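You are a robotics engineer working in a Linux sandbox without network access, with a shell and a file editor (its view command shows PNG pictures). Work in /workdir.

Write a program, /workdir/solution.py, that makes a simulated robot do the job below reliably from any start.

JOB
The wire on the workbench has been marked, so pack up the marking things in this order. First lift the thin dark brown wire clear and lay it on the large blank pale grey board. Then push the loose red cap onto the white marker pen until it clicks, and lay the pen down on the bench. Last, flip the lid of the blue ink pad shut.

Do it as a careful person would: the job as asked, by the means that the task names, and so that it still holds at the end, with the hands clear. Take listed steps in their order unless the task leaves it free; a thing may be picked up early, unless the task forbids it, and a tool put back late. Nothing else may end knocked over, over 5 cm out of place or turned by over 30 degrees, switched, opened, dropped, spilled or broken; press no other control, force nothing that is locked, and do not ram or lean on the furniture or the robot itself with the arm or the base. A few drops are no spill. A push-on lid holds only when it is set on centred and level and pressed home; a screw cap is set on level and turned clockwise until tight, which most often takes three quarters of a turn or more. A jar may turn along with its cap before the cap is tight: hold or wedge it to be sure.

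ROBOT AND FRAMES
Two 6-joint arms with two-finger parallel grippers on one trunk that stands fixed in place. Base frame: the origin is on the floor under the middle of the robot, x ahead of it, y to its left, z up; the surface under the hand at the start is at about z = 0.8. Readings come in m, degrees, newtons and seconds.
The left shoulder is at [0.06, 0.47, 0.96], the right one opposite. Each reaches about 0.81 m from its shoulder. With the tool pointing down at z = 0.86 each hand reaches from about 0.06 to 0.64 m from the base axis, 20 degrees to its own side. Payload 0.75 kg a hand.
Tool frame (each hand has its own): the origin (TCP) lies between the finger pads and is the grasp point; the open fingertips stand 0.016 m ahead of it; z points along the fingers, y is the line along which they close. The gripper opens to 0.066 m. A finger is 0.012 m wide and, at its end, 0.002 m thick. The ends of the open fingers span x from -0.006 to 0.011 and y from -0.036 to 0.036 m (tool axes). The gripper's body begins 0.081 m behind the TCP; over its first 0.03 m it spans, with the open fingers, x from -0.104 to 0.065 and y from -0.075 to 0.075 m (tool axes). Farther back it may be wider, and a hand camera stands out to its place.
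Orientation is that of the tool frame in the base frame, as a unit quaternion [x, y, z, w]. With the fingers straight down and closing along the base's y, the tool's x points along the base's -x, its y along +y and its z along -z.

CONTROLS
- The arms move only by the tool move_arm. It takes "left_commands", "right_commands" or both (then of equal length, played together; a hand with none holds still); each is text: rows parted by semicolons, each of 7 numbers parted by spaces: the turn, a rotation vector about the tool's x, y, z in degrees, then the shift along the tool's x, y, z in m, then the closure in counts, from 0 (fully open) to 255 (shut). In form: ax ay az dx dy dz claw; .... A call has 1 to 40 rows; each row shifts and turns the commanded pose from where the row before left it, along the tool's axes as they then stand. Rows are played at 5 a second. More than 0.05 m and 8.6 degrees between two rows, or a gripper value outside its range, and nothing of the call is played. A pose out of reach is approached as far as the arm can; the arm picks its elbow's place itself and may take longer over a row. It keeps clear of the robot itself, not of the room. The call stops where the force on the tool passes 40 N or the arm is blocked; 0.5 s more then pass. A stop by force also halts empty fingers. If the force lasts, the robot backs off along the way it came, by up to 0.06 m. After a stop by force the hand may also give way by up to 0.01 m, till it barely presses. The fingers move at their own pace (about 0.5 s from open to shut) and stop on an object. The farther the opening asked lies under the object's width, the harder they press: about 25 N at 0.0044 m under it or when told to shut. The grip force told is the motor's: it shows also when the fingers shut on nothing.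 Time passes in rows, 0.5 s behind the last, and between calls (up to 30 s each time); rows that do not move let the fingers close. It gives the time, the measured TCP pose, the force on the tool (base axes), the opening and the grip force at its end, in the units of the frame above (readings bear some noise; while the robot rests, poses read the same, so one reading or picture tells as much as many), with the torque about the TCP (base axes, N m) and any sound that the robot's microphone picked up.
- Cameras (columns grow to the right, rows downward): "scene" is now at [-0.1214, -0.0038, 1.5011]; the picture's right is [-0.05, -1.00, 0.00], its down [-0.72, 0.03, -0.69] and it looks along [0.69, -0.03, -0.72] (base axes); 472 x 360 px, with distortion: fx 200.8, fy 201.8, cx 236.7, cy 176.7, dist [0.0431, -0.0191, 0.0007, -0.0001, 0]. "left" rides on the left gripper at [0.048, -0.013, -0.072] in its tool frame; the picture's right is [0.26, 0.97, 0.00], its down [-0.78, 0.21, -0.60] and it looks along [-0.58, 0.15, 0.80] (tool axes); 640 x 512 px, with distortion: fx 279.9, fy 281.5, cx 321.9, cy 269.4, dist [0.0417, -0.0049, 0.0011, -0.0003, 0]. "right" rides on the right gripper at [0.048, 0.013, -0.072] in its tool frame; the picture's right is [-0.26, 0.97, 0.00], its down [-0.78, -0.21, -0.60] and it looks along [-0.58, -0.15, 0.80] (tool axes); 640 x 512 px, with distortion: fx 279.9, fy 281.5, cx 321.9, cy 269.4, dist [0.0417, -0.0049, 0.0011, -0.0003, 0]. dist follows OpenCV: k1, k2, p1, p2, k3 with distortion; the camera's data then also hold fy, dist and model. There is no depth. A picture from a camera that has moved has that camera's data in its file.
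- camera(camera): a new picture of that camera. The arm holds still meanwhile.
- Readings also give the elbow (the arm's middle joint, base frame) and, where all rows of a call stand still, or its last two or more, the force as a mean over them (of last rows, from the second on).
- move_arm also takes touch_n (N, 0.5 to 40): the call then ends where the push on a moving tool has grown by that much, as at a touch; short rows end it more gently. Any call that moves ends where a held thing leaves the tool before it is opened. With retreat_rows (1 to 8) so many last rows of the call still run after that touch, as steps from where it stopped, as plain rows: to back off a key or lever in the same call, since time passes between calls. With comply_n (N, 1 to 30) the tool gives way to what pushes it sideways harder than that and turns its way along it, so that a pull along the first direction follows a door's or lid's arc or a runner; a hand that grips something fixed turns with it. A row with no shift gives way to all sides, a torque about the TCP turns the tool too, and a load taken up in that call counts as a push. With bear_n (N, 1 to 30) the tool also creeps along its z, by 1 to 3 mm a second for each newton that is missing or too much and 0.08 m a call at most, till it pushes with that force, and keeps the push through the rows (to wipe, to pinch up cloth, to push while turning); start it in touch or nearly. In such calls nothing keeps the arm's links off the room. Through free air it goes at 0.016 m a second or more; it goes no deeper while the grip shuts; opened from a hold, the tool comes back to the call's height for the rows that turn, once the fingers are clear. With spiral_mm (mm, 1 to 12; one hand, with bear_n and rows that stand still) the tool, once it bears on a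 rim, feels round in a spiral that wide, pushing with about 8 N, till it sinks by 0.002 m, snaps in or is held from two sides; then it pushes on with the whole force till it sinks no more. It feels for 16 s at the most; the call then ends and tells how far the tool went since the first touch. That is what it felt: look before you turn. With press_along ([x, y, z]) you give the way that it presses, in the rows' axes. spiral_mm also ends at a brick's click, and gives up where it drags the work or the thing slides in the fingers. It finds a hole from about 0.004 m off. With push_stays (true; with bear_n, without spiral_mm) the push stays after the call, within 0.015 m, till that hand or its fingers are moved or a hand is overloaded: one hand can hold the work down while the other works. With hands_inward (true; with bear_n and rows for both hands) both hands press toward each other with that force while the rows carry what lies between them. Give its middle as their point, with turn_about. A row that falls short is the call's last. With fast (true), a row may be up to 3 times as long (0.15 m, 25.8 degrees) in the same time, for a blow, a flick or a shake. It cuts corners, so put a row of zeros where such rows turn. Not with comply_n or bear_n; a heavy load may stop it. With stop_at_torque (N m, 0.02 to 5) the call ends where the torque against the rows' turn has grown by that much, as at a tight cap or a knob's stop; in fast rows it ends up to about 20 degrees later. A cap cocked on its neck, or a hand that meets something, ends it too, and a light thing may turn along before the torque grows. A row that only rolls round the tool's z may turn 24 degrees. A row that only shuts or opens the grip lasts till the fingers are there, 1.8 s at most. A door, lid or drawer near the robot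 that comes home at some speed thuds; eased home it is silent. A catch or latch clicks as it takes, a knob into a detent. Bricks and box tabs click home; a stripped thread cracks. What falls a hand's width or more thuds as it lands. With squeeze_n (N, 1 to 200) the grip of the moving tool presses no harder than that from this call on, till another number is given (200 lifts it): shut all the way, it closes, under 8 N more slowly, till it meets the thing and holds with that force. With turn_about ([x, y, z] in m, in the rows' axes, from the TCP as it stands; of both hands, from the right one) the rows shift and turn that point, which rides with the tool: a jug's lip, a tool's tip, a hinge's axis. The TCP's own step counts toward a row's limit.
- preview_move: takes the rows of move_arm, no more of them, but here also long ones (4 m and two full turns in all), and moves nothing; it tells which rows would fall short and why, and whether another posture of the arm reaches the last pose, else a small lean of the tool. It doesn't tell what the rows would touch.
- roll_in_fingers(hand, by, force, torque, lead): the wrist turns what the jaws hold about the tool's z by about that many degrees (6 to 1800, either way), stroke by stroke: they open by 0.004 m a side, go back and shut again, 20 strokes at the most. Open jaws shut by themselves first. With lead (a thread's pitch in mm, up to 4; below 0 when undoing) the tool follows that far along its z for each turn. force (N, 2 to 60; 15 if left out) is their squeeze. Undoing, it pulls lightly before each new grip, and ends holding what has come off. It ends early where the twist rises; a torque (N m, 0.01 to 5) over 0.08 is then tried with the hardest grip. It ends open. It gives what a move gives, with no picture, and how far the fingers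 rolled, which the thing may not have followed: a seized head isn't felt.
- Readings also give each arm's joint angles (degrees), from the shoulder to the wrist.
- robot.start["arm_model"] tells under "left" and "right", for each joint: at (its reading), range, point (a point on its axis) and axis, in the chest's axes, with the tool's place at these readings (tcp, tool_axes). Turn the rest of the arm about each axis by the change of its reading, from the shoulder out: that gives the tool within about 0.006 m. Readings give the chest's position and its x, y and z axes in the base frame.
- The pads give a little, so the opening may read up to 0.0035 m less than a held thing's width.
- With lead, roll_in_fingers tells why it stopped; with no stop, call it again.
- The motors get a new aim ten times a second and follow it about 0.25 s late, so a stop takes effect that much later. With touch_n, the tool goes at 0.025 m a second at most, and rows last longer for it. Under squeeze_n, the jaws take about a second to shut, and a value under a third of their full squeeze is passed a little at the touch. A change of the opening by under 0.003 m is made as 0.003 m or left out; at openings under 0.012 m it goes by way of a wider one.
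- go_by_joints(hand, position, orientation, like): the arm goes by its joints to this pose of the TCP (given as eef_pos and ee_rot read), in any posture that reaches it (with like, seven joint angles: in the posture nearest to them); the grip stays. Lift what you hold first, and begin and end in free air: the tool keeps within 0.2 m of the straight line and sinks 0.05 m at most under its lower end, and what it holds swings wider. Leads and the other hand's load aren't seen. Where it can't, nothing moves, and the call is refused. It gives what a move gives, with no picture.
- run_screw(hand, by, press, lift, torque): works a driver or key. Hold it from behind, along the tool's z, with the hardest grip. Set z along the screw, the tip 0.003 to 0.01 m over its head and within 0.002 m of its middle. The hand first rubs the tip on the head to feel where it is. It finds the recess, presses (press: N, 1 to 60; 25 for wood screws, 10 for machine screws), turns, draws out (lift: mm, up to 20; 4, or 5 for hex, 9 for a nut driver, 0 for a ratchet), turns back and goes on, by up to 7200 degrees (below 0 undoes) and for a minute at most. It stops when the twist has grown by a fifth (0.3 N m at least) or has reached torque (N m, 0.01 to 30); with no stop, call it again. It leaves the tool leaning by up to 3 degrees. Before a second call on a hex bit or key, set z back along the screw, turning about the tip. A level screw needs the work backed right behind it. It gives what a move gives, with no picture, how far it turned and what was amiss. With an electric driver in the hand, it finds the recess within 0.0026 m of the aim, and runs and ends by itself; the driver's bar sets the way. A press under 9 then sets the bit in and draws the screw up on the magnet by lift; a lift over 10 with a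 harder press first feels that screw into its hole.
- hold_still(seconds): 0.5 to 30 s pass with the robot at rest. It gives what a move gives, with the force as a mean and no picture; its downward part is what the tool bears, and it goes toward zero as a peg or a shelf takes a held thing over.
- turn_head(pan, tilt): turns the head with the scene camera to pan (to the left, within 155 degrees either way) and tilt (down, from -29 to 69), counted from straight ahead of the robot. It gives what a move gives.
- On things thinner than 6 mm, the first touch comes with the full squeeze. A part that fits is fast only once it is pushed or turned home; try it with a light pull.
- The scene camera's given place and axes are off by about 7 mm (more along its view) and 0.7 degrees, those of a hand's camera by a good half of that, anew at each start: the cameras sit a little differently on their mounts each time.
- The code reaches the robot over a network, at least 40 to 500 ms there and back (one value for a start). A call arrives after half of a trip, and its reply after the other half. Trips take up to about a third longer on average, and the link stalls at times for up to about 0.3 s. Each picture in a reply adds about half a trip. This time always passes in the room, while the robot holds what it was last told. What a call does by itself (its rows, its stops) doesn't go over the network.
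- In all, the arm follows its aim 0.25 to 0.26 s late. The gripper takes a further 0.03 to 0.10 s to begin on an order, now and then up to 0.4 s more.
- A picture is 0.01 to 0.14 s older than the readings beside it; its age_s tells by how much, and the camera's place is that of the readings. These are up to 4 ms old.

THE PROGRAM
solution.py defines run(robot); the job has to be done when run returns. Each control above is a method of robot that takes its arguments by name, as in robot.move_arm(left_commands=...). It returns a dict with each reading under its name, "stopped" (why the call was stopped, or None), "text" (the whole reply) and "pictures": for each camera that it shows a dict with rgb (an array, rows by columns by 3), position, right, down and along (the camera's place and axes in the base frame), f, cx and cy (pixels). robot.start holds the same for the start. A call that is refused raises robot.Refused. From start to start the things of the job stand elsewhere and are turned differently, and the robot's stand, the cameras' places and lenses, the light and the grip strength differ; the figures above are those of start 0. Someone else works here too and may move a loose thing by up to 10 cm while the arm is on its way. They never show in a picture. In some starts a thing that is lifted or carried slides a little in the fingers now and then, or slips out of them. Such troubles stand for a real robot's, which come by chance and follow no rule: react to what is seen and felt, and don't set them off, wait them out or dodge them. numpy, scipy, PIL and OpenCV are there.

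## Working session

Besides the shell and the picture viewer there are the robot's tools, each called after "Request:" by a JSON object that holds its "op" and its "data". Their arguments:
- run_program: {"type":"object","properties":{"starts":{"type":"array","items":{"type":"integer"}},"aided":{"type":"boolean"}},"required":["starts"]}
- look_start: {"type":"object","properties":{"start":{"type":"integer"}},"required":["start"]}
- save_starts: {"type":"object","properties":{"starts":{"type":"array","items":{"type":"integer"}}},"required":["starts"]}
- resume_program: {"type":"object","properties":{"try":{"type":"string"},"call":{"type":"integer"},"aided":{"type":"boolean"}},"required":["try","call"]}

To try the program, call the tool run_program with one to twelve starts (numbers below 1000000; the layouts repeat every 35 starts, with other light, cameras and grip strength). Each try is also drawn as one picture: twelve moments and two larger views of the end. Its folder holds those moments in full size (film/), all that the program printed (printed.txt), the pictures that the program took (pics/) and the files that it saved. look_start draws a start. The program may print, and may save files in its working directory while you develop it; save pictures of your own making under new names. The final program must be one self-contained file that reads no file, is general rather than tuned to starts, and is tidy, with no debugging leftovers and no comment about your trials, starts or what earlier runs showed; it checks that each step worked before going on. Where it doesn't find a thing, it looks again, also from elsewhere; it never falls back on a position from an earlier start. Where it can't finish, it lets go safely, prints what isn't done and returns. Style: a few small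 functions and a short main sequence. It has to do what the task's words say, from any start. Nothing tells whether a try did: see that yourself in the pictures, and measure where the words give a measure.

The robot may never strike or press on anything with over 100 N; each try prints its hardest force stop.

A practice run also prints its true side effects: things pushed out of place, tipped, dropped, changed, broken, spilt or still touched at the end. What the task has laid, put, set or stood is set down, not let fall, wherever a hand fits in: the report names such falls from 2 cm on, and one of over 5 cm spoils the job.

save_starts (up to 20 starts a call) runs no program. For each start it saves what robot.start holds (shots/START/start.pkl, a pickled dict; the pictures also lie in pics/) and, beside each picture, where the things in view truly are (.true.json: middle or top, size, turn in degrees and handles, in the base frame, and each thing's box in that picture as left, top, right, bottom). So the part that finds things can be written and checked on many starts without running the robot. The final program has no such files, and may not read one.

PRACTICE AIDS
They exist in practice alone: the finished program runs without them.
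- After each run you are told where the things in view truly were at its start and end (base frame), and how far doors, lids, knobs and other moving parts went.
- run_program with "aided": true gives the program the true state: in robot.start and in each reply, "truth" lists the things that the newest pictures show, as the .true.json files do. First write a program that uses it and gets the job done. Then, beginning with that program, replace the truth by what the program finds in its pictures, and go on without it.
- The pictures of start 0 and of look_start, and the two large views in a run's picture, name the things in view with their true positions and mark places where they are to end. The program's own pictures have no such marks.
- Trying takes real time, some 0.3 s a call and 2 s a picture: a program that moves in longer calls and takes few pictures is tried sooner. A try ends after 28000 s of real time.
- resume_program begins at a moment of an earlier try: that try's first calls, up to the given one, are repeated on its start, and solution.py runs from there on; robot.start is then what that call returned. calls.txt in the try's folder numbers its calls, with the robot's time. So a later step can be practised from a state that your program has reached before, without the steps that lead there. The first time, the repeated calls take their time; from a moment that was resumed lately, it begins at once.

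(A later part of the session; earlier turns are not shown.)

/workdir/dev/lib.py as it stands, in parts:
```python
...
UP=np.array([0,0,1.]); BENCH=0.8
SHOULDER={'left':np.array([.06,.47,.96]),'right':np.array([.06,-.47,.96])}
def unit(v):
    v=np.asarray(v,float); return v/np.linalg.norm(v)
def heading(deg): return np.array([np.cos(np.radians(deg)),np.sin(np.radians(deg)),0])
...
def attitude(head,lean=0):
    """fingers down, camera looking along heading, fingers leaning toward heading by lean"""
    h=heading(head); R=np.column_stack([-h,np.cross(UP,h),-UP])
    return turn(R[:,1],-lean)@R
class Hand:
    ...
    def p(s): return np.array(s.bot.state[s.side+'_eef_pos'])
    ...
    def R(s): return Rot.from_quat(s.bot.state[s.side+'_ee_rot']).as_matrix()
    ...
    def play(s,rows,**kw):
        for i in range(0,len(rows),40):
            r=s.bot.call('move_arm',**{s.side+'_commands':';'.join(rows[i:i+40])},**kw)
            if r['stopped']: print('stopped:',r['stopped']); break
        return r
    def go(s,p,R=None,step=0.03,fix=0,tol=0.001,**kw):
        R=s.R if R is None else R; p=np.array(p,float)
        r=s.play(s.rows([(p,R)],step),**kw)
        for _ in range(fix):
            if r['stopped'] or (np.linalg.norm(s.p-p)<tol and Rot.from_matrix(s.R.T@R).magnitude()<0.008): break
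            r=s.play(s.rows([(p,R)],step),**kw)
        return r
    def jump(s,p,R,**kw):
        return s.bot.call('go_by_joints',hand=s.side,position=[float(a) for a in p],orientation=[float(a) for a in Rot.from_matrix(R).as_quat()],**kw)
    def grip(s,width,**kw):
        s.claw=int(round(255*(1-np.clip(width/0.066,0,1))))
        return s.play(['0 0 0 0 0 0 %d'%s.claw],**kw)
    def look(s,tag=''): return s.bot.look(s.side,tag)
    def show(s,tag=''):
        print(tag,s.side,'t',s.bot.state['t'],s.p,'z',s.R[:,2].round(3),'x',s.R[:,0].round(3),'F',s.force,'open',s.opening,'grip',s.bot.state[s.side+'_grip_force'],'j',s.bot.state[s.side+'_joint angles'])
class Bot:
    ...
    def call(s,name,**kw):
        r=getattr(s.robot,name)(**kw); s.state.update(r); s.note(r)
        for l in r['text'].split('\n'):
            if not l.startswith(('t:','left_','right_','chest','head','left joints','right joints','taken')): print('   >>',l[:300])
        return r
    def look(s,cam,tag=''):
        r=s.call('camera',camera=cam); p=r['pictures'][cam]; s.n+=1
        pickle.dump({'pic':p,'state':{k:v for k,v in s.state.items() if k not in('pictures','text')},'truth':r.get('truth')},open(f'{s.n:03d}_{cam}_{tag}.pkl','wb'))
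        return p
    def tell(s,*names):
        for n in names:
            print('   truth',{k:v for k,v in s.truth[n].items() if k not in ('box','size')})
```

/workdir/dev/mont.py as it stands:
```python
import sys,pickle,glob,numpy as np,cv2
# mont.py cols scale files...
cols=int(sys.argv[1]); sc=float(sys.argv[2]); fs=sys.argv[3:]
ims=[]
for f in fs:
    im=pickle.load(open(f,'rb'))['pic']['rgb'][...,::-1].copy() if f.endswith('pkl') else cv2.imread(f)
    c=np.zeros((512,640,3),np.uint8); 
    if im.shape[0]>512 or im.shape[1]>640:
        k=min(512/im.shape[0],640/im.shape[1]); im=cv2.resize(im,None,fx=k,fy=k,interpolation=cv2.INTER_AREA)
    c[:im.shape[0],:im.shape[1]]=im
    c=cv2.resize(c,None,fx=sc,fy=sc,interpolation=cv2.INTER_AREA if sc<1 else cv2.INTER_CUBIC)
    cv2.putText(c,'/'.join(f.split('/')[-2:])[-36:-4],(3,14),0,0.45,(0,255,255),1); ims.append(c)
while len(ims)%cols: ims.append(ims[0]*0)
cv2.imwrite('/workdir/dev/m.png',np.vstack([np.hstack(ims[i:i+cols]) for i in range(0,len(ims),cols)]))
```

View /workdir/dev/m.png

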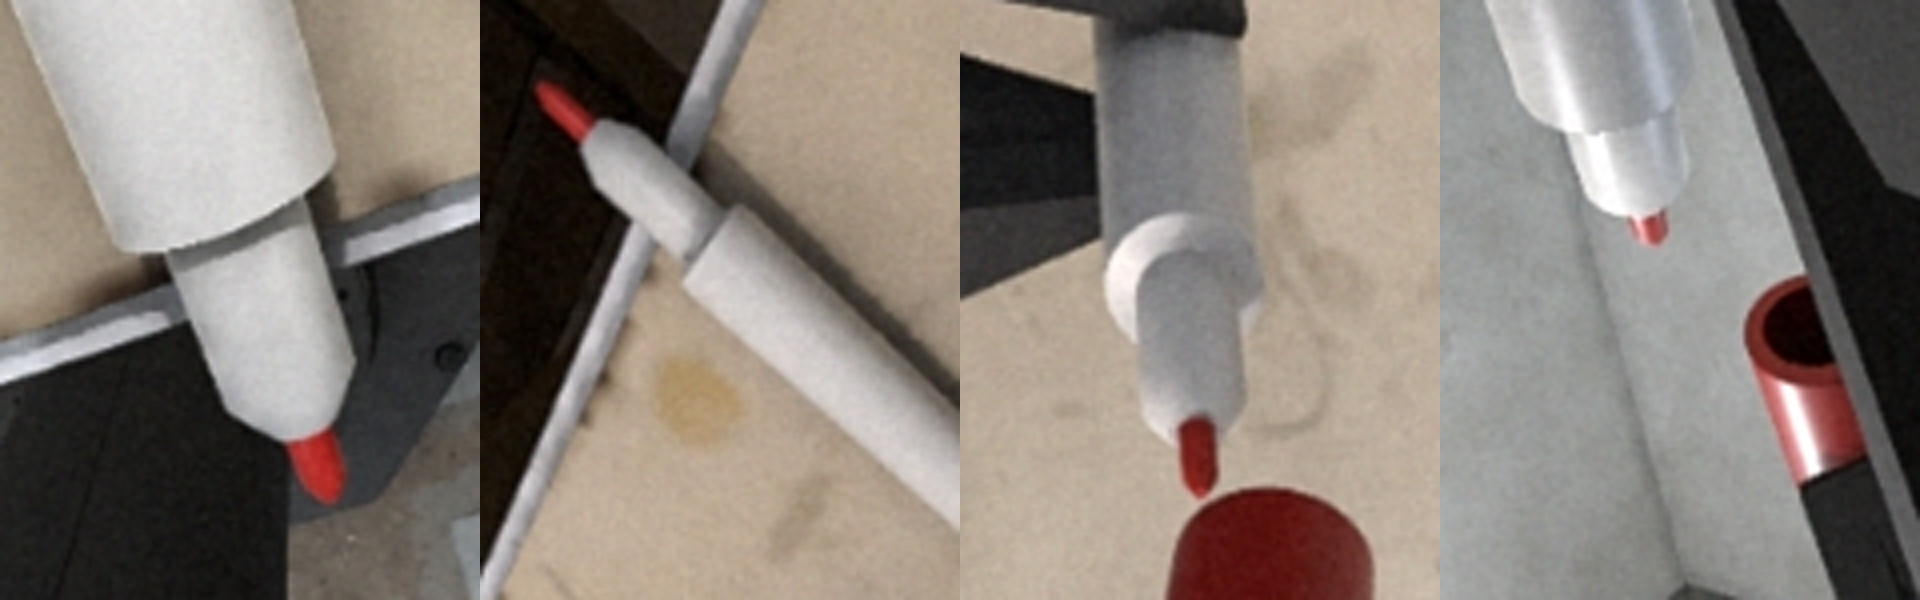

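```bash
cd /workdir; cat >> dev/lib.py <<'E'
def joints(side,p,R):
    d=p-0.2*R[:,2]-SHOULDER[side]; reach=np.linalg.norm(d)
    yaw=np.degrees(np.arctan2(d[1],d[0])); h=heading(yaw); y=np.cross(UP,h)
    rise=np.arcsin(d[2]/reach); bend=np.arccos(np.clip((0.3059**2+reach**2-0.09)/(2*0.3059*reach),-1,1))
    f=unit(d-0.3059*(h*np.cos(rise+bend)+UP*np.sin(rise+bend)))
    ax=unit(np.cross(f,R[:,2]))
    pitch=np.degrees(np.arccos(f@R[:,2]))
    roll=np.degrees(np.arctan2(np.cross(y,ax)@f,y@ax))
    spin=np.degrees(np.arctan2(np.cross(ax,R[:,1])@R[:,2],ax@R[:,1]))
    sh=90-np.degrees(rise+bend)-11.3
    return reach,yaw,sh,np.degrees(np.arcsin(-f[2]))+90-sh,roll,pitch,spin
E
python3 - <<'E'
import sys; sys.path.insert(0,'dev')
from lib import *
import glob
np.set_printoptions(precision=1,suppress=True)
for f in ['runs/005_start3/009_left_meet.pkl','runs/005_start3/003_right_pen_d.pkl']:
    s=pickle.load(open(f,'rb'))['state']
    for h in('left','right'):
        print(np.array(joints(h,np.array(s[h+'_eef_pos']),Rot.from_quat(s[h+'_ee_rot']).as_matrix())),s[h+'_joint angles'])
# fingertip crops
tiles=[]
for c in('left','right'):
  row=[]
  for i in (1,3,6,9):
    s=pickle.load(open(f'shots/{i}/start.pkl','rb')); p=s['pictures'][c]
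    Rt=Rot.from_quat(s[c+'_ee_rot']).as_matrix(); t=np.array(s[c+'_eef_pos'])
    Rc=np.array([p['right'],p['down'],p['along']])
    if i==1: print(c,(Rt.T@(p['position']-t)*1000),(Rc@Rt*100))
    K=np.array([[p['f'],0,p['cx']],[0,p['fy'],p['cy']],[0,0,1]])
    im=cv2.resize((255*(p['rgb'][150:330,170:470,::-1]/255.)**0.6).astype(np.uint8),None,fx=1.6,fy=1.6,interpolation=cv2.INTER_CUBIC)
    for X in [(x,y,.016) for x in(-.006,.006,.011) for y in(-.033,.033)]:
        u=cv2.projectPoints((Rc@(t+Rt@np.array(X)-p['position']))[None],np.zeros(3),np.zeros(3),K,np.array(p['dist']))[0][0,0]
        cv2.circle(im,tuple(np.int32((u-[170,150])*1.6)),2,(0,0,255),-1)
    row.append(im)
  tiles.append(np.hstack(row))
cv2.imwrite('dev/m.png',np.vstack(tiles))
E
```

```text
[  0.6 -52.9  34.8  54.1 -18.7  62.  -13.8] [52.9, 34.9, 0.0, 54.1, 18.7, 62.0, 13.7]
[  0.3  51.9   3.2 127.1 -34.4   2.5  36. ] [51.9, 3.3, 0.0, 127.0, -33.5, 2.6, 35.0]
[  0.6 -62.3  30.4  44.   -0.1 106.4 -62.3] [62.3, 30.5, 0.0, 44.0, 0.1, 106.3, 62.2]
[   0.4   50.3   19.8  113.3   -0.1   46.6 -130. ] [50.3, 20.0, 0.0, 113.3, -0.2, 46.5, -130.0]
left [ 49.2 -12.9 -73.9] [[ 25.7  96.6  -0. ]
 [-77.7  20.6 -59.5]
 [-57.5  15.3  80.3]]
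right [ 48.   12.6 -73.6] [[-25.5  96.7  -0.1]
 [-77.7 -20.6 -59.5]
 [-57.6 -15.2  80.4]]
```

View /workdir/dev/m.png

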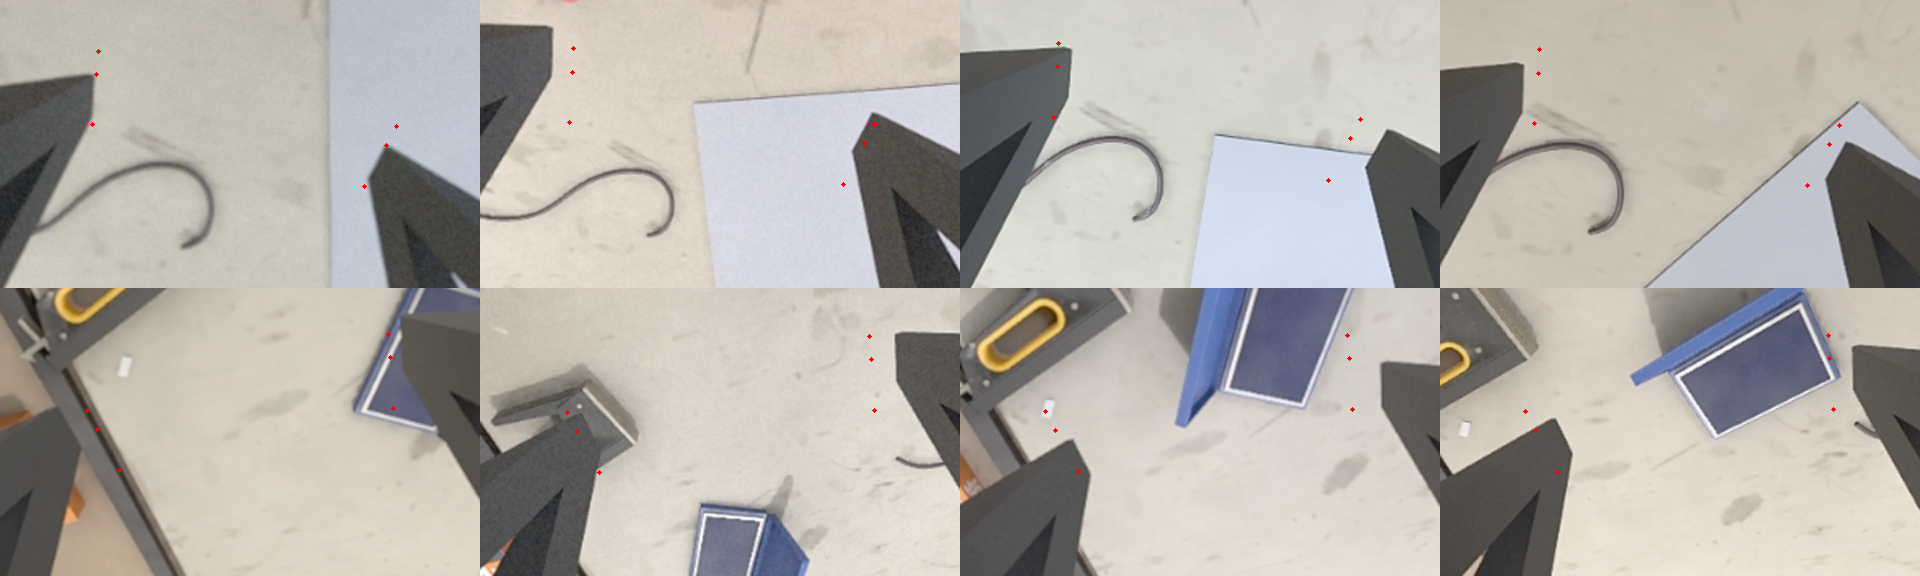

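```bash
cd /workdir; sed -i 's/^        print(tag,s.side,/        log(tag,s.side,/; s/            print(.   truth.,/            log("   truth",/' dev/lib.py; cat >> dev/lib.py <<'E'
def log(*a):
    with open('log.txt','a') as f: print(*a,file=f)
def bear(h,n,rows=8,along=None,**kw):
    if along is not None: kw['press_along']=[float(a) for a in h.R.T@np.array(along)]
    return h.play(['0 0 0 0 0 0 %d'%h.claw]*rows,bear_n=n,**kw)
def bearing(side,p):
    d=p-SHOULDER[side]; return np.degrees(np.arctan2(d[1],d[0]))
def least_lean(side,p,head,lo=0):
    for lean in range(lo,60,2):
        if joints(side,p,attitude(head,lean))[0]<0.585: return lean
    return 60
E
cat > solution.py <<'E'
import sys; sys.path.insert(0,'/workdir/dev')
from lib import *
def run(robot):
    b=Bot(robot); L,R=b.left,b.right
    PL,PR=np.array([.28,.5,1.02]),np.array([.28,-.5,1.02])
    L.jump(PL,attitude(0)); R.jump(PR,attitude(0)); b.call('turn_head',pan=0,tilt=48); b.look('scene','over'); L.look('park'); R.look('park')
    w=np.array(b.truth['brown wire']['centre']); bd=np.array(b.truth['blank backing board']['centre'])
    g=w+[-.012,.005,0]; h=bearing('left',g); lean=least_lean('left',g+[0,0,.012],h); A=attitude(h,lean); log('lean',lean)
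    L.jump(g+[0,0,.16]-.15*heading(h),attitude(h,25)); L.look('wire_far'); w=np.array(b.truth['brown wire']['centre']); g=w+[-.012,.005,0]
    L.go(g-.06*A[:,2],A,fix=1); L.look('wire_near'); L.show()
    L.claw=100
    L.go(g-.012*A[:,2]+[0,0,.008],A,fix=1); L.show()
    bear(L,2,8,along=[0,0,-1]); L.show('touch'); L.look('wire_touch')
    L.grip(0); L.show('grip'); L.look('wire_grip')
    L.go(L.p+[0,0,.05]); b.look('scene','lift'); b.tell('brown wire')
    L.go(L.p+[0,0,.13]-.03*heading(h)); L.show(); b.look('scene','lift'); L.look('wire_up'); b.tell('brown wire')
    h=bearing('left',bd); A=attitude(h,max(10,least_lean('left',bd,h)))
    L.go(bd+[0,0,.18],A); L.go(bd+[0,0,.025],A,step=.02,fix=1); L.show(); b.look('scene','down'); b.tell('brown wire')
    L.grip(.03); L.go(L.p+[0,0,.12]); L.look('laid'); L.claw=0; L.go(PL,attitude(0)); b.look('scene','laid'); b.tell('brown wire')
    pad=np.array(b.truth['ink pad']['centre']); h=bearing('right',pad)
    R.jump(pad+[0,0,.2]-.12*heading(h),attitude(h,10)); R.look('pad')
    lid=b.truth['ink pad lid']; pv=np.array(lid['pivot']); pad=np.array(b.truth['ink pad']['centre']); f=unit((pad-pv)*[1,1,0])
    A=attitude(h,least_lean('right',pad+.08*heading(h)+[0,0,.1],h)); tip=.016*A[:,2]
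    R.claw=255
    R.go(pv-.06*f+[0,0,.11]-tip,A); R.go(pv-.06*f+[0,0,.05]-tip,A,fix=1); R.look('behind'); b.tell('ink pad lid','ink pad')
    for a in (100,80,60,40,20):
        R.go(pv+.052*(np.cos(np.radians(a))*f+np.sin(np.radians(a))*UP)-tip,A,step=.008); R.show('arc%d'%a); b.look('scene','arc'); b.tell('ink pad lid','ink pad')
    bear(R,4,10,along=[0,0,-1]); R.show('press'); R.look('press'); b.tell('ink pad lid','ink pad')
    R.claw=0; R.go(pad+[0,0,.2]-.12*heading(h),attitude(h,10)); R.look('shut')
E
```

```text
(no output)
```

Request:
{"op": "run_program", "data": {"starts": [1,9], "aided": true}}

```text
start 1: the program ran to its end; ended at 46 s after 51 calls; force stops 0; side effects: none; picture: runs/006_start1/film.png
truly, at the start (base frame, m): brown wire middle [0.524, -0.032, 0.803]; blank backing board middle [0.41, 0.256, 0.801], turned -159.0 degrees; marker pen middle [0.299, -0.18, 0.809], turned -90.0 degrees; ink pad lid middle [0.583, -0.218, 0.84], turned to 110.1 degrees (shut 0.0, open 179.0); marker cap middle [0.33, -0.05, 0.82], turned -90.0 degrees; staple gun middle [0.426, -0.466, 0.811], turned -73.0 degrees; staple gun lever middle [0.382, -0.468, 0.811], turned to -0.0 degrees (shut 0.0, open 26.0); staple magazine middle [0.462, -0.486, 0.811], slid to 0.0003 (shut 0.0, open 0.09); board offcut middle [0.493, -0.483, 0.801], turned -90.0 degrees; magazine catch middle [0.456, -0.529, 0.811], turned to -0.0 degrees (shut 0.0, open 28.0); ink pad middle [0.553, -0.264, 0.807], turned -33.0 degrees; board offcut middle [0.419, -0.593, 0.776], turned -90.0 degrees; packing tape roll middle [0.411, -0.638, 0.799], turned -90.0 degrees; moulding chip middle [0.458, -0.625, 0.777], turned -90.0 degrees; staple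 box middle [0.563, -0.618, 0.789], turned 179.0 degrees; moulding length middle [0.665, -0.549, 0.782], turned -1.0 degrees
truly, at the end (base frame, m): brown wire middle [0.411, 0.233, 0.806]; blank backing board middle [0.41, 0.256, 0.801], turned -159.0 degrees; marker pen middle [0.299, -0.18, 0.809], turned -90.0 degrees; ink pad lid middle [0.551, -0.298, 0.814], turned to -0.0 degrees (shut 0.0, open 179.0); ink pad middle [0.551, -0.298, 0.807], turned -33.0 degrees; staple gun middle [0.426, -0.466, 0.811], turned -73.0 degrees; staple gun lever middle [0.382, -0.468, 0.811], turned to -0.0 degrees (shut 0.0, open 26.0); staple magazine middle [0.462, -0.486, 0.811], slid to 0.0003 (shut 0.0, open 0.09); board offcut middle [0.493, -0.483, 0.801], turned -90.0 degrees; magazine catch middle [0.456, -0.529, 0.811], turned to -0.0 degrees (shut 0.0, open 28.0); marker cap middle [0.33, -0.05, 0.82], turned -90.0 degrees; board offcut middle [0.419, -0.593, 0.776], turned -90.0 degrees; packing tape roll middle [0.411, -0.638, 0.799], turned -90.0 degrees; staple box middle [0.563, -0.618, 0.789], turned 179.0 degrees; moulding length middle [0.665, -0.549, 0.782], turned -1.0 degrees
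truly, parts that move: ink pad lid turns from 0 (shut) to 179 (open) degrees: 110.1 at the start, -0 to 110.3 on the way, -0 at the end; staple gun lever turns from 0 (shut) to 26 (open) degrees: -0 at the start, -0 to -0 on the way, -0 at the end; staple magazine slides from 0 (shut) to 90 (open) mm: 0.3 at the start, 0.3 to 0.3 on the way, 0.3 at the end; magazine catch turns from 0 (shut) to 28 (open) degrees: -0 at the start, -0 to -0 on the way, -0 at the end
   >> heard: thud

start 9: the program ran to its end; ended at 54 s after 51 calls; force stops 0; side effects: none; picture: runs/006_start9/film.png
truly, at the start (base frame, m): brown wire middle [0.524, -0.032, 0.803]; blank backing board middle [0.582, 0.289, 0.801], turned 67.0 degrees; marker pen middle [0.299, -0.18, 0.809], turned -90.0 degrees; ink pad lid middle [0.435, -0.253, 0.84], turned to 110.1 degrees (shut 0.0, open 179.0); marker cap middle [0.33, -0.05, 0.82], turned -90.0 degrees; ink pad middle [0.486, -0.234, 0.807], turned 110.0 degrees; staple gun middle [0.426, -0.466, 0.811], turned -73.0 degrees; staple gun lever middle [0.382, -0.468, 0.811], turned to -0.0 degrees (shut 0.0, open 26.0); staple magazine middle [0.462, -0.486, 0.811], slid to 0.0003 (shut 0.0, open 0.09); board offcut middle [0.493, -0.483, 0.801], turned -90.0 degrees; magazine catch middle [0.456, -0.529, 0.811], turned to -0.0 degrees (shut 0.0, open 28.0); board offcut middle [0.419, -0.593, 0.776], turned -90.0 degrees
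truly, at the end (base frame, m): brown wire middle [0.591, 0.286, 0.806]; blank backing board middle [0.582, 0.289, 0.801], turned 67.0 degrees; marker pen middle [0.299, -0.18, 0.809], turned -90.0 degrees; ink pad lid middle [0.477, -0.208, 0.814], turned to -0.0 degrees (shut 0.0, open 179.0); ink pad middle [0.477, -0.208, 0.807], turned 111.0 degrees; staple gun middle [0.426, -0.466, 0.811], turned -73.0 degrees; staple gun lever middle [0.382, -0.468, 0.811], turned to -0.0 degrees (shut 0.0, open 26.0); staple magazine middle [0.462, -0.486, 0.811], slid to 0.0003 (shut 0.0, open 0.09); board offcut middle [0.493, -0.483, 0.801], turned -90.0 degrees; marker cap middle [0.33, -0.05, 0.82], turned -90.0 degrees; magazine catch middle [0.456, -0.529, 0.811], turned to -0.0 degrees (shut 0.0, open 28.0); board offcut middle [0.419, -0.593, 0.776], turned -90.0 degrees; packing tape roll middle [0.411, -0.638, 0.799], turned -90.0 degrees; staple box middle [0.563, -0.618, 0.789], turned 179.0 degrees; moulding length middle [0.665, -0.549, 0.782], turned -1.0 degrees
truly, parts that move: ink pad lid turns from 0 (shut) to 179 (open) degrees: 110.1 at the start, -0 to 110.1 on the way, -0 at the end; staple gun lever turns from 0 (shut) to 26 (open) degrees: -0 at the start, -0 to -0 on the way, -0 at the end; staple magazine slides from 0 (shut) to 90 (open) mm: 0.3 at the start, 0.3 to 0.3 on the way, 0.3 at the end; magazine catch turns from 0 (shut) to 28 (open) degrees: -0 at the start, -0 to -0 on the way, -0 at the end
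   >> heard: thud
```

```bash
cd /workdir; sed -E "s/ z \[[^]]*\] x \[[^]]*\]//; s/ j \[.*//; s/'(axis|handles|moves|shut_open|foot_top_z|pivot)': (\[\[[^]]*\]\]|\[[^]]*\]|'[a-z]*'),? ?//g" runs/006_start1/log.txt | cut -c1-220; grep -A3 -E "^(arc100|arc80)" runs/006_start9/log.txt | sed -E "s/ z \[[^]]*\] x \[[^]]*\]//; s/ j \[.*//; s/'(axis|handles|moves|shut_open|foot_top_z|pivot)': (\[\[[^]]*\]\]|\[[^]]*\]|'[a-z]*'),? ?//g"; ls runs/006_start1/*.pkl | xargs -n1 basename | tr '\n' ' '; cd runs/006_start1; python3 ../../dev/mont.py 4 0.75 001* 004* 005* 007* 009* 010* 011* 012* 013* 014* 015* 022*
```

```text
lean 28
 left t 9.8 [ 0.4954 -0.0098  0.8569] F [ 4.1 -3.4  4. ] open 0.066 grip 0.1
 left t 11.6 [ 0.5084 -0.0236  0.8208] F [-21.4  23.2   0.7] open 0.0399 grip 0.0
touch left t 13.8 [ 0.5096 -0.0247  0.8197] F [-19.5  23.2   6.2] open 0.0399 grip 0.1
grip left t 15.0 [ 0.5104 -0.0267  0.8194] F [ 11.3 -13.    8.3] open 0.0036 grip 32.7
   truth {'name': 'brown wire', 'centre': [0.525, -0.022, 0.809], 'corners': [[0.545, -0.136, 0.802], [0.551, 0.056, 0.803], [0.492, 0.059, 0.808], [0.528, -0.15, 0.803]], 'top_z': 0.816}
 left t 17.7 [0.4846 0.0013 0.9652] F [-3.7  2.9 -8.7] open 0.0036 grip 32.9
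   truth {'name': 'brown wire', 'centre': [0.501, -0.006, 0.932], 'corners': [[0.57, -0.096, 0.998], [0.446, 0.059, 0.909], [0.446, 0.059, 0.909], [0.57, -0.096, 0.998]], 'top_z': 0.998}
 left t 23.4 [0.4073 0.2579 0.824 ] F [-3.6  3.5  5.6] open 0.0036 grip 33.1
   truth {'name': 'brown wire', 'centre': [0.418, 0.257, 0.825], 'corners': [[0.513, 0.219, 0.879], [0.336, 0.295, 0.832], [0.336, 0.295, 0.832], [0.512, 0.215, 0.858]], 'top_z': 0.879}
   truth {'name': 'brown wire', 'centre': [0.411, 0.233, 0.806], 'corners': [[0.514, 0.196, 0.805], [0.35, 0.289, 0.809], [0.326, 0.238, 0.806], [0.518, 0.165, 0.805]], 'top_z': 0.809}
   truth {'name': 'ink pad lid', 'centre': [0.581, -0.22, 0.84], 'now': 110.1, }
   truth {'name': 'ink pad', 'centre': [0.552, -0.266, 0.807], 'yaw': -33.0, 'tilt': 0, }
arc100 right t 36.0 [ 0.5747 -0.2262  0.8778] F [23.  12.1 -1.7] open 0.0 grip 25.5
   truth {'name': 'ink pad lid', 'centre': [0.57, -0.239, 0.845], 'now': 76.1, }
   truth {'name': 'ink pad', 'centre': [0.551, -0.267, 0.807], 'yaw': -33.0, 'tilt': 0, }
arc80 right t 37.3 [ 0.5641 -0.2418  0.8748] F [21.6 10.6 -1.7] open 0.0 grip 24.9
   truth {'name': 'ink pad lid', 'centre': [0.565, -0.246, 0.843], 'now': 61.8, }
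   truth {'name': 'ink pad', 'centre': [0.551, -0.267, 0.807], 'yaw': -33.0, 'tilt': 0, }
arc60 right t 38.5 [ 0.5558 -0.2564  0.8693] F [20.1  8.9 -2.1] open 0.0 grip 24.9
   truth {'name': 'ink pad lid', 'centre': [0.559, -0.255, 0.838], 'now': 44.3, }
   truth {'name': 'ink pad', 'centre': [0.551, -0.267, 0.807], 'yaw': -33.0, 'tilt': 0, }
arc40 right t 39.8 [ 0.548  -0.2676  0.8579] F [19.2  8.7 -3.3] open 0.0 grip 25.1
   truth {'name': 'ink pad lid', 'centre': [0.555, -0.262, 0.83], 'now': 25.9, }
   truth {'name': 'ink pad', 'centre': [0.551, -0.267, 0.807], 'yaw': -33.0, 'tilt': 0, }
arc20 right t 41.0 [ 0.5431 -0.2754  0.8428] F [16.3  7.9 -3. ] open 0.0 grip 25.2
   truth {'name': 'ink pad lid', 'centre': [0.552, -0.266, 0.82], 'now': 8.2, }
   truth {'name': 'ink pad', 'centre': [0.551, -0.267, 0.807], 'yaw': -33.0, 'tilt': 0, }
press right t 43.6 [ 0.5478 -0.2741  0.8349] F [-0.2  0.3  8.6] open 0.0 grip 24.9
   truth {'name': 'ink pad lid', 'centre': [0.551, -0.267, 0.814], 'now': -0.0, }
   truth {'name': 'ink pad', 'centre': [0.551, -0.267, 0.807], 'yaw': -33.0, 'tilt': 0, }
arc100 right t 41.8 [ 0.4393 -0.2519  0.8727] F [-14.   -8.6   0.2] open 0.0 grip 21.2
   truth {'name': 'ink pad lid', 'centre': [0.459, -0.244, 0.842], 'now': 103.1, }
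   truth {'name': 'ink pad', 'centre': [0.506, -0.226, 0.807], 'yaw': 112.0, 'tilt': 0, }
arc80 right t 43.3 [ 0.4616 -0.2437  0.8771] F [-14.9  -7.9   2. ] open 0.0 grip 21.3
   truth {'name': 'ink pad lid', 'centre': [0.47, -0.24, 0.845], 'now': 84.2, }
   truth {'name': 'ink pad', 'centre': [0.506, -0.226, 0.807], 'yaw': 112.0, 'tilt': 0, }
arc60 right t 44.9 [ 0.4743 -0.2383  0.8663] F [-15.9  -8.7  -0.2] open 0.0 grip 20.9
001_scene_over.pkl 002_left_park.pkl 003_right_park.pkl 004_left_wire_far.pkl 005_left_wire_near.pkl 006_left_wire_touch.pkl 007_left_wire_grip.pkl 008_scene_lift.pkl 009_scene_lift.pkl 010_left_wire_up.pkl 011_scene_down.pkl 012_left_laid.pkl 013_scene_laid.pkl 014_right_pad.pkl 015_right_behind.pkl 016_scene_arc.pkl 017_scene_arc.pkl 018_scene_arc.pkl 019_scene_arc.pkl 020_scene_arc.pkl 021_right_press.pkl 022_right_shut.pkl 
```

View /workdir/dev/m.png

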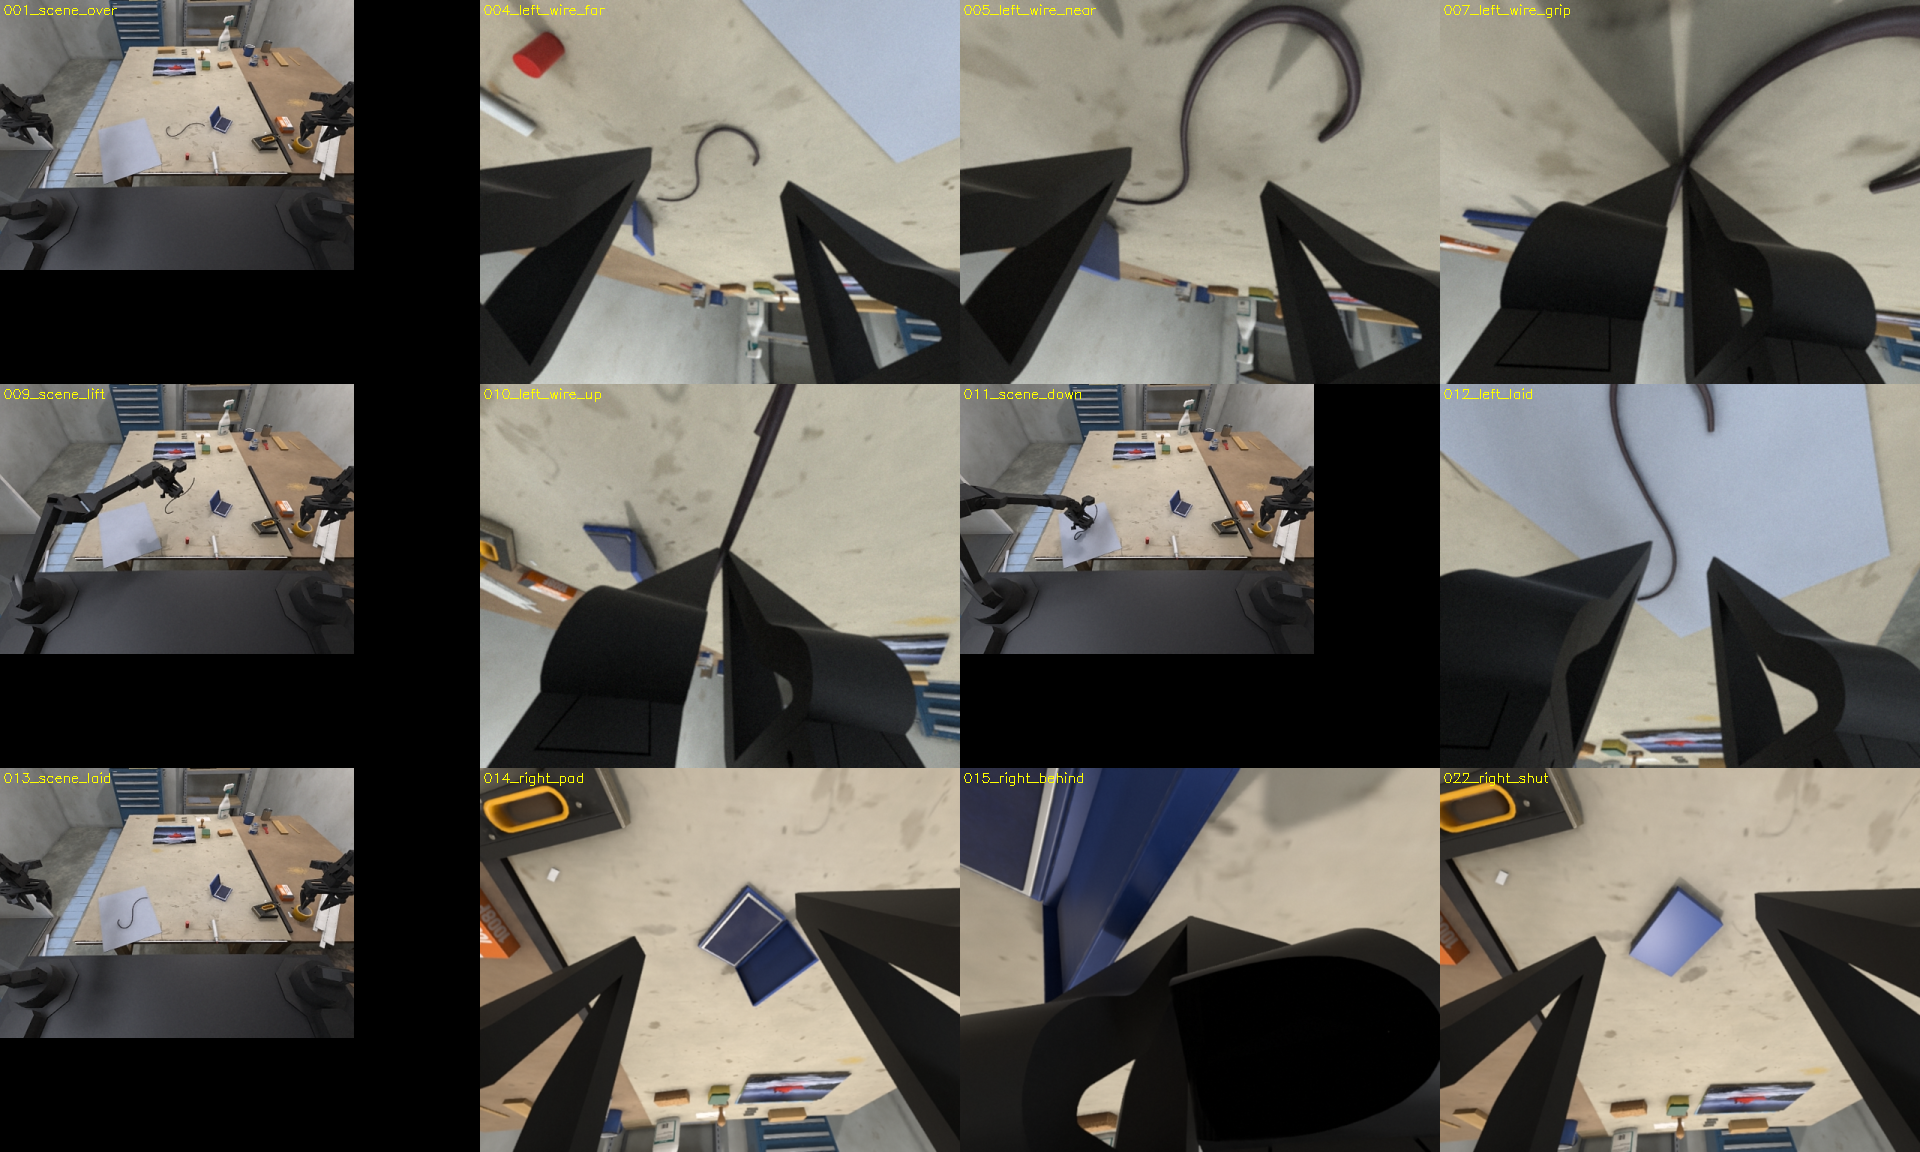

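```bash
cd /workdir; cat > dev/data.py <<'E'
import pickle,json,numpy as np
def start(i):
    s=pickle.load(open(f'/workdir/shots/{i}/start.pkl','rb')); T={}
    for c in ('scene','left','right'):
        for t in json.load(open(f'/workdir/shots/{i}/pics/000_{c}.true.json'))['things']: T.setdefault(t['name'],t)
    return s,T
E
python3 - <<'E'
import sys; sys.path.insert(0,'dev')
from lib import *; from data import *
np.set_printoptions(precision=2,suppress=True,linewidth=200)
def px(p,P):
    Rc=np.array([p['right'],p['down'],p['along']]);K=np.array([[p['f'],0,p['cx']],[0,p['fy'],p['cy']],[0,0,1]])
    return cv2.projectPoints((np.reshape(P,(-1,3))-p['position'])@Rc.T,np.zeros(3),np.zeros(3),K,np.array(p['dist']))[0][:,0]
xs=np.arange(.85,.15,-.004); ys=np.arange(.62,-.62,-.004); G=np.stack([*np.meshgrid(xs,ys,indexing='ij'),np.full((len(xs),len(ys)),.8)],-1)
tiles=[]
for i in range(35):
    s,T=start(i); p=s['pictures']['scene']
    uv=px(p,G).reshape(len(xs),len(ys),2).astype(np.float32)
    m=cv2.remap(p['rgb'],uv,None,cv2.INTER_LINEAR).astype(float)
    z=m[20:140,80:270].reshape(-1,3); z=z[z.sum(1)>np.percentile(z.sum(1),40)]; ref=np.median(z,0)
    n=np.log((m+8)/(ref+8))
    at=lambda P:n[int((.85-P[0])/.004),int((.62-P[1])/.004)]
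    bd=at(T['blank backing board']['centre'])
    Rt=Rot.from_quat(s['right_ee_rot']).as_matrix(); q=s['pictures']['right']
    if i<14: print(i,p['position'],p['f'],p['rgb'].shape,'ref',ref,'board',bd,'cam',1000*Rt.T@(q['position']-s['right_eef_pos']))
    if i in (0,2,5,7,13,16,22,30):
        f=np.stack([128+250*(n[...,2]-n[...,0]),128+120*n.mean(2),128+200*(n[...,0]-n[...,1])],-1)
        tiles.append(np.vstack([m[...,::-1],np.repeat(f[...,:1],3,2)]).clip(0,255).astype(np.uint8))
im=np.vstack([np.hstack(tiles[:4]),np.hstack(tiles[4:])]); cv2.imwrite('dev/m.png',cv2.resize(im,None,fx=1.5,fy=1.5))
E
```

```text
0 [-0.12 -0.    1.5 ] 200.8 (360, 472, 3) ref [238. 223. 192.] board [-0.05  0.01  0.16] cam [ 48.38  13.25 -73.15]
1 [-0.13  0.02  1.49] 222.0 (360, 472, 3) ref [189. 181. 167.] board [-0.05  0.01  0.18] cam [ 48.01  12.6  -73.57]
2 [-0.13  0.03  1.49] 222.4 (360, 472, 3) ref [182. 169. 145.] board [-0.03  0.03  0.21] cam [ 48.28  12.77 -72.75]
3 [-0.13  0.01  1.49] 231.4 (360, 472, 3) ref [183. 181. 175.] board [-0.04  0.01  0.17] cam [ 48.39  12.56 -73.18]
4 [-0.13 -0.01  1.49] 186.3 (360, 472, 3) ref [199. 203. 186.] board [-0.02  0.02  0.2 ] cam [ 48.44  12.66 -73.29]
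5 [-0.13  0.01  1.49] 195.6 (360, 472, 3) ref [190. 185. 158.] board [-0.05  0.    0.17] cam [ 48.11  12.7  -72.92]
6 [-0.13  0.    1.49] 241.9 (360, 472, 3) ref [187. 190. 177.] board [-0.07 -0.01  0.17] cam [ 48.46  12.95 -73.24]
7 [-0.14  0.02  1.49] 220.6 (360, 472, 3) ref [215. 200. 173.] board [-0.03  0.03  0.22] cam [ 48.01  12.91 -73.42]
8 [-0.12 -0.    1.51] 243.6 (360, 472, 3) ref [208. 206. 192.] board [-1.17 -1.12 -0.97] cam [ 48.46  12.4  -73.21]
9 [-0.13  0.01  1.49] 224.6 (360, 472, 3) ref [204. 190. 170.] board [-0.05  0.01  0.18] cam [ 48.21  12.86 -73.  ]
10 [-0.13  0.03  1.5 ] 223.3 (360, 472, 3) ref [166. 168. 160.] board [-0.1  -0.02  0.13] cam [ 48.38  12.87 -72.75]
11 [-0.12  0.01  1.5 ] 198.4 (360, 472, 3) ref [239. 225. 207.] board [-0.11 -0.03  0.13] cam [ 48.29  12.91 -73.32]
12 [-0.13  0.01  1.49] 197.5 (360, 472, 3) ref [206. 201. 181.] board [-0.09 -0.    0.15] cam [ 47.94  13.1  -73.53]
13 [-0.13  0.02  1.49] 185.1 (360, 472, 3) ref [176. 167. 147.] board [-0.01  0.04  0.23] cam [ 48.06  12.6  -72.97]
```

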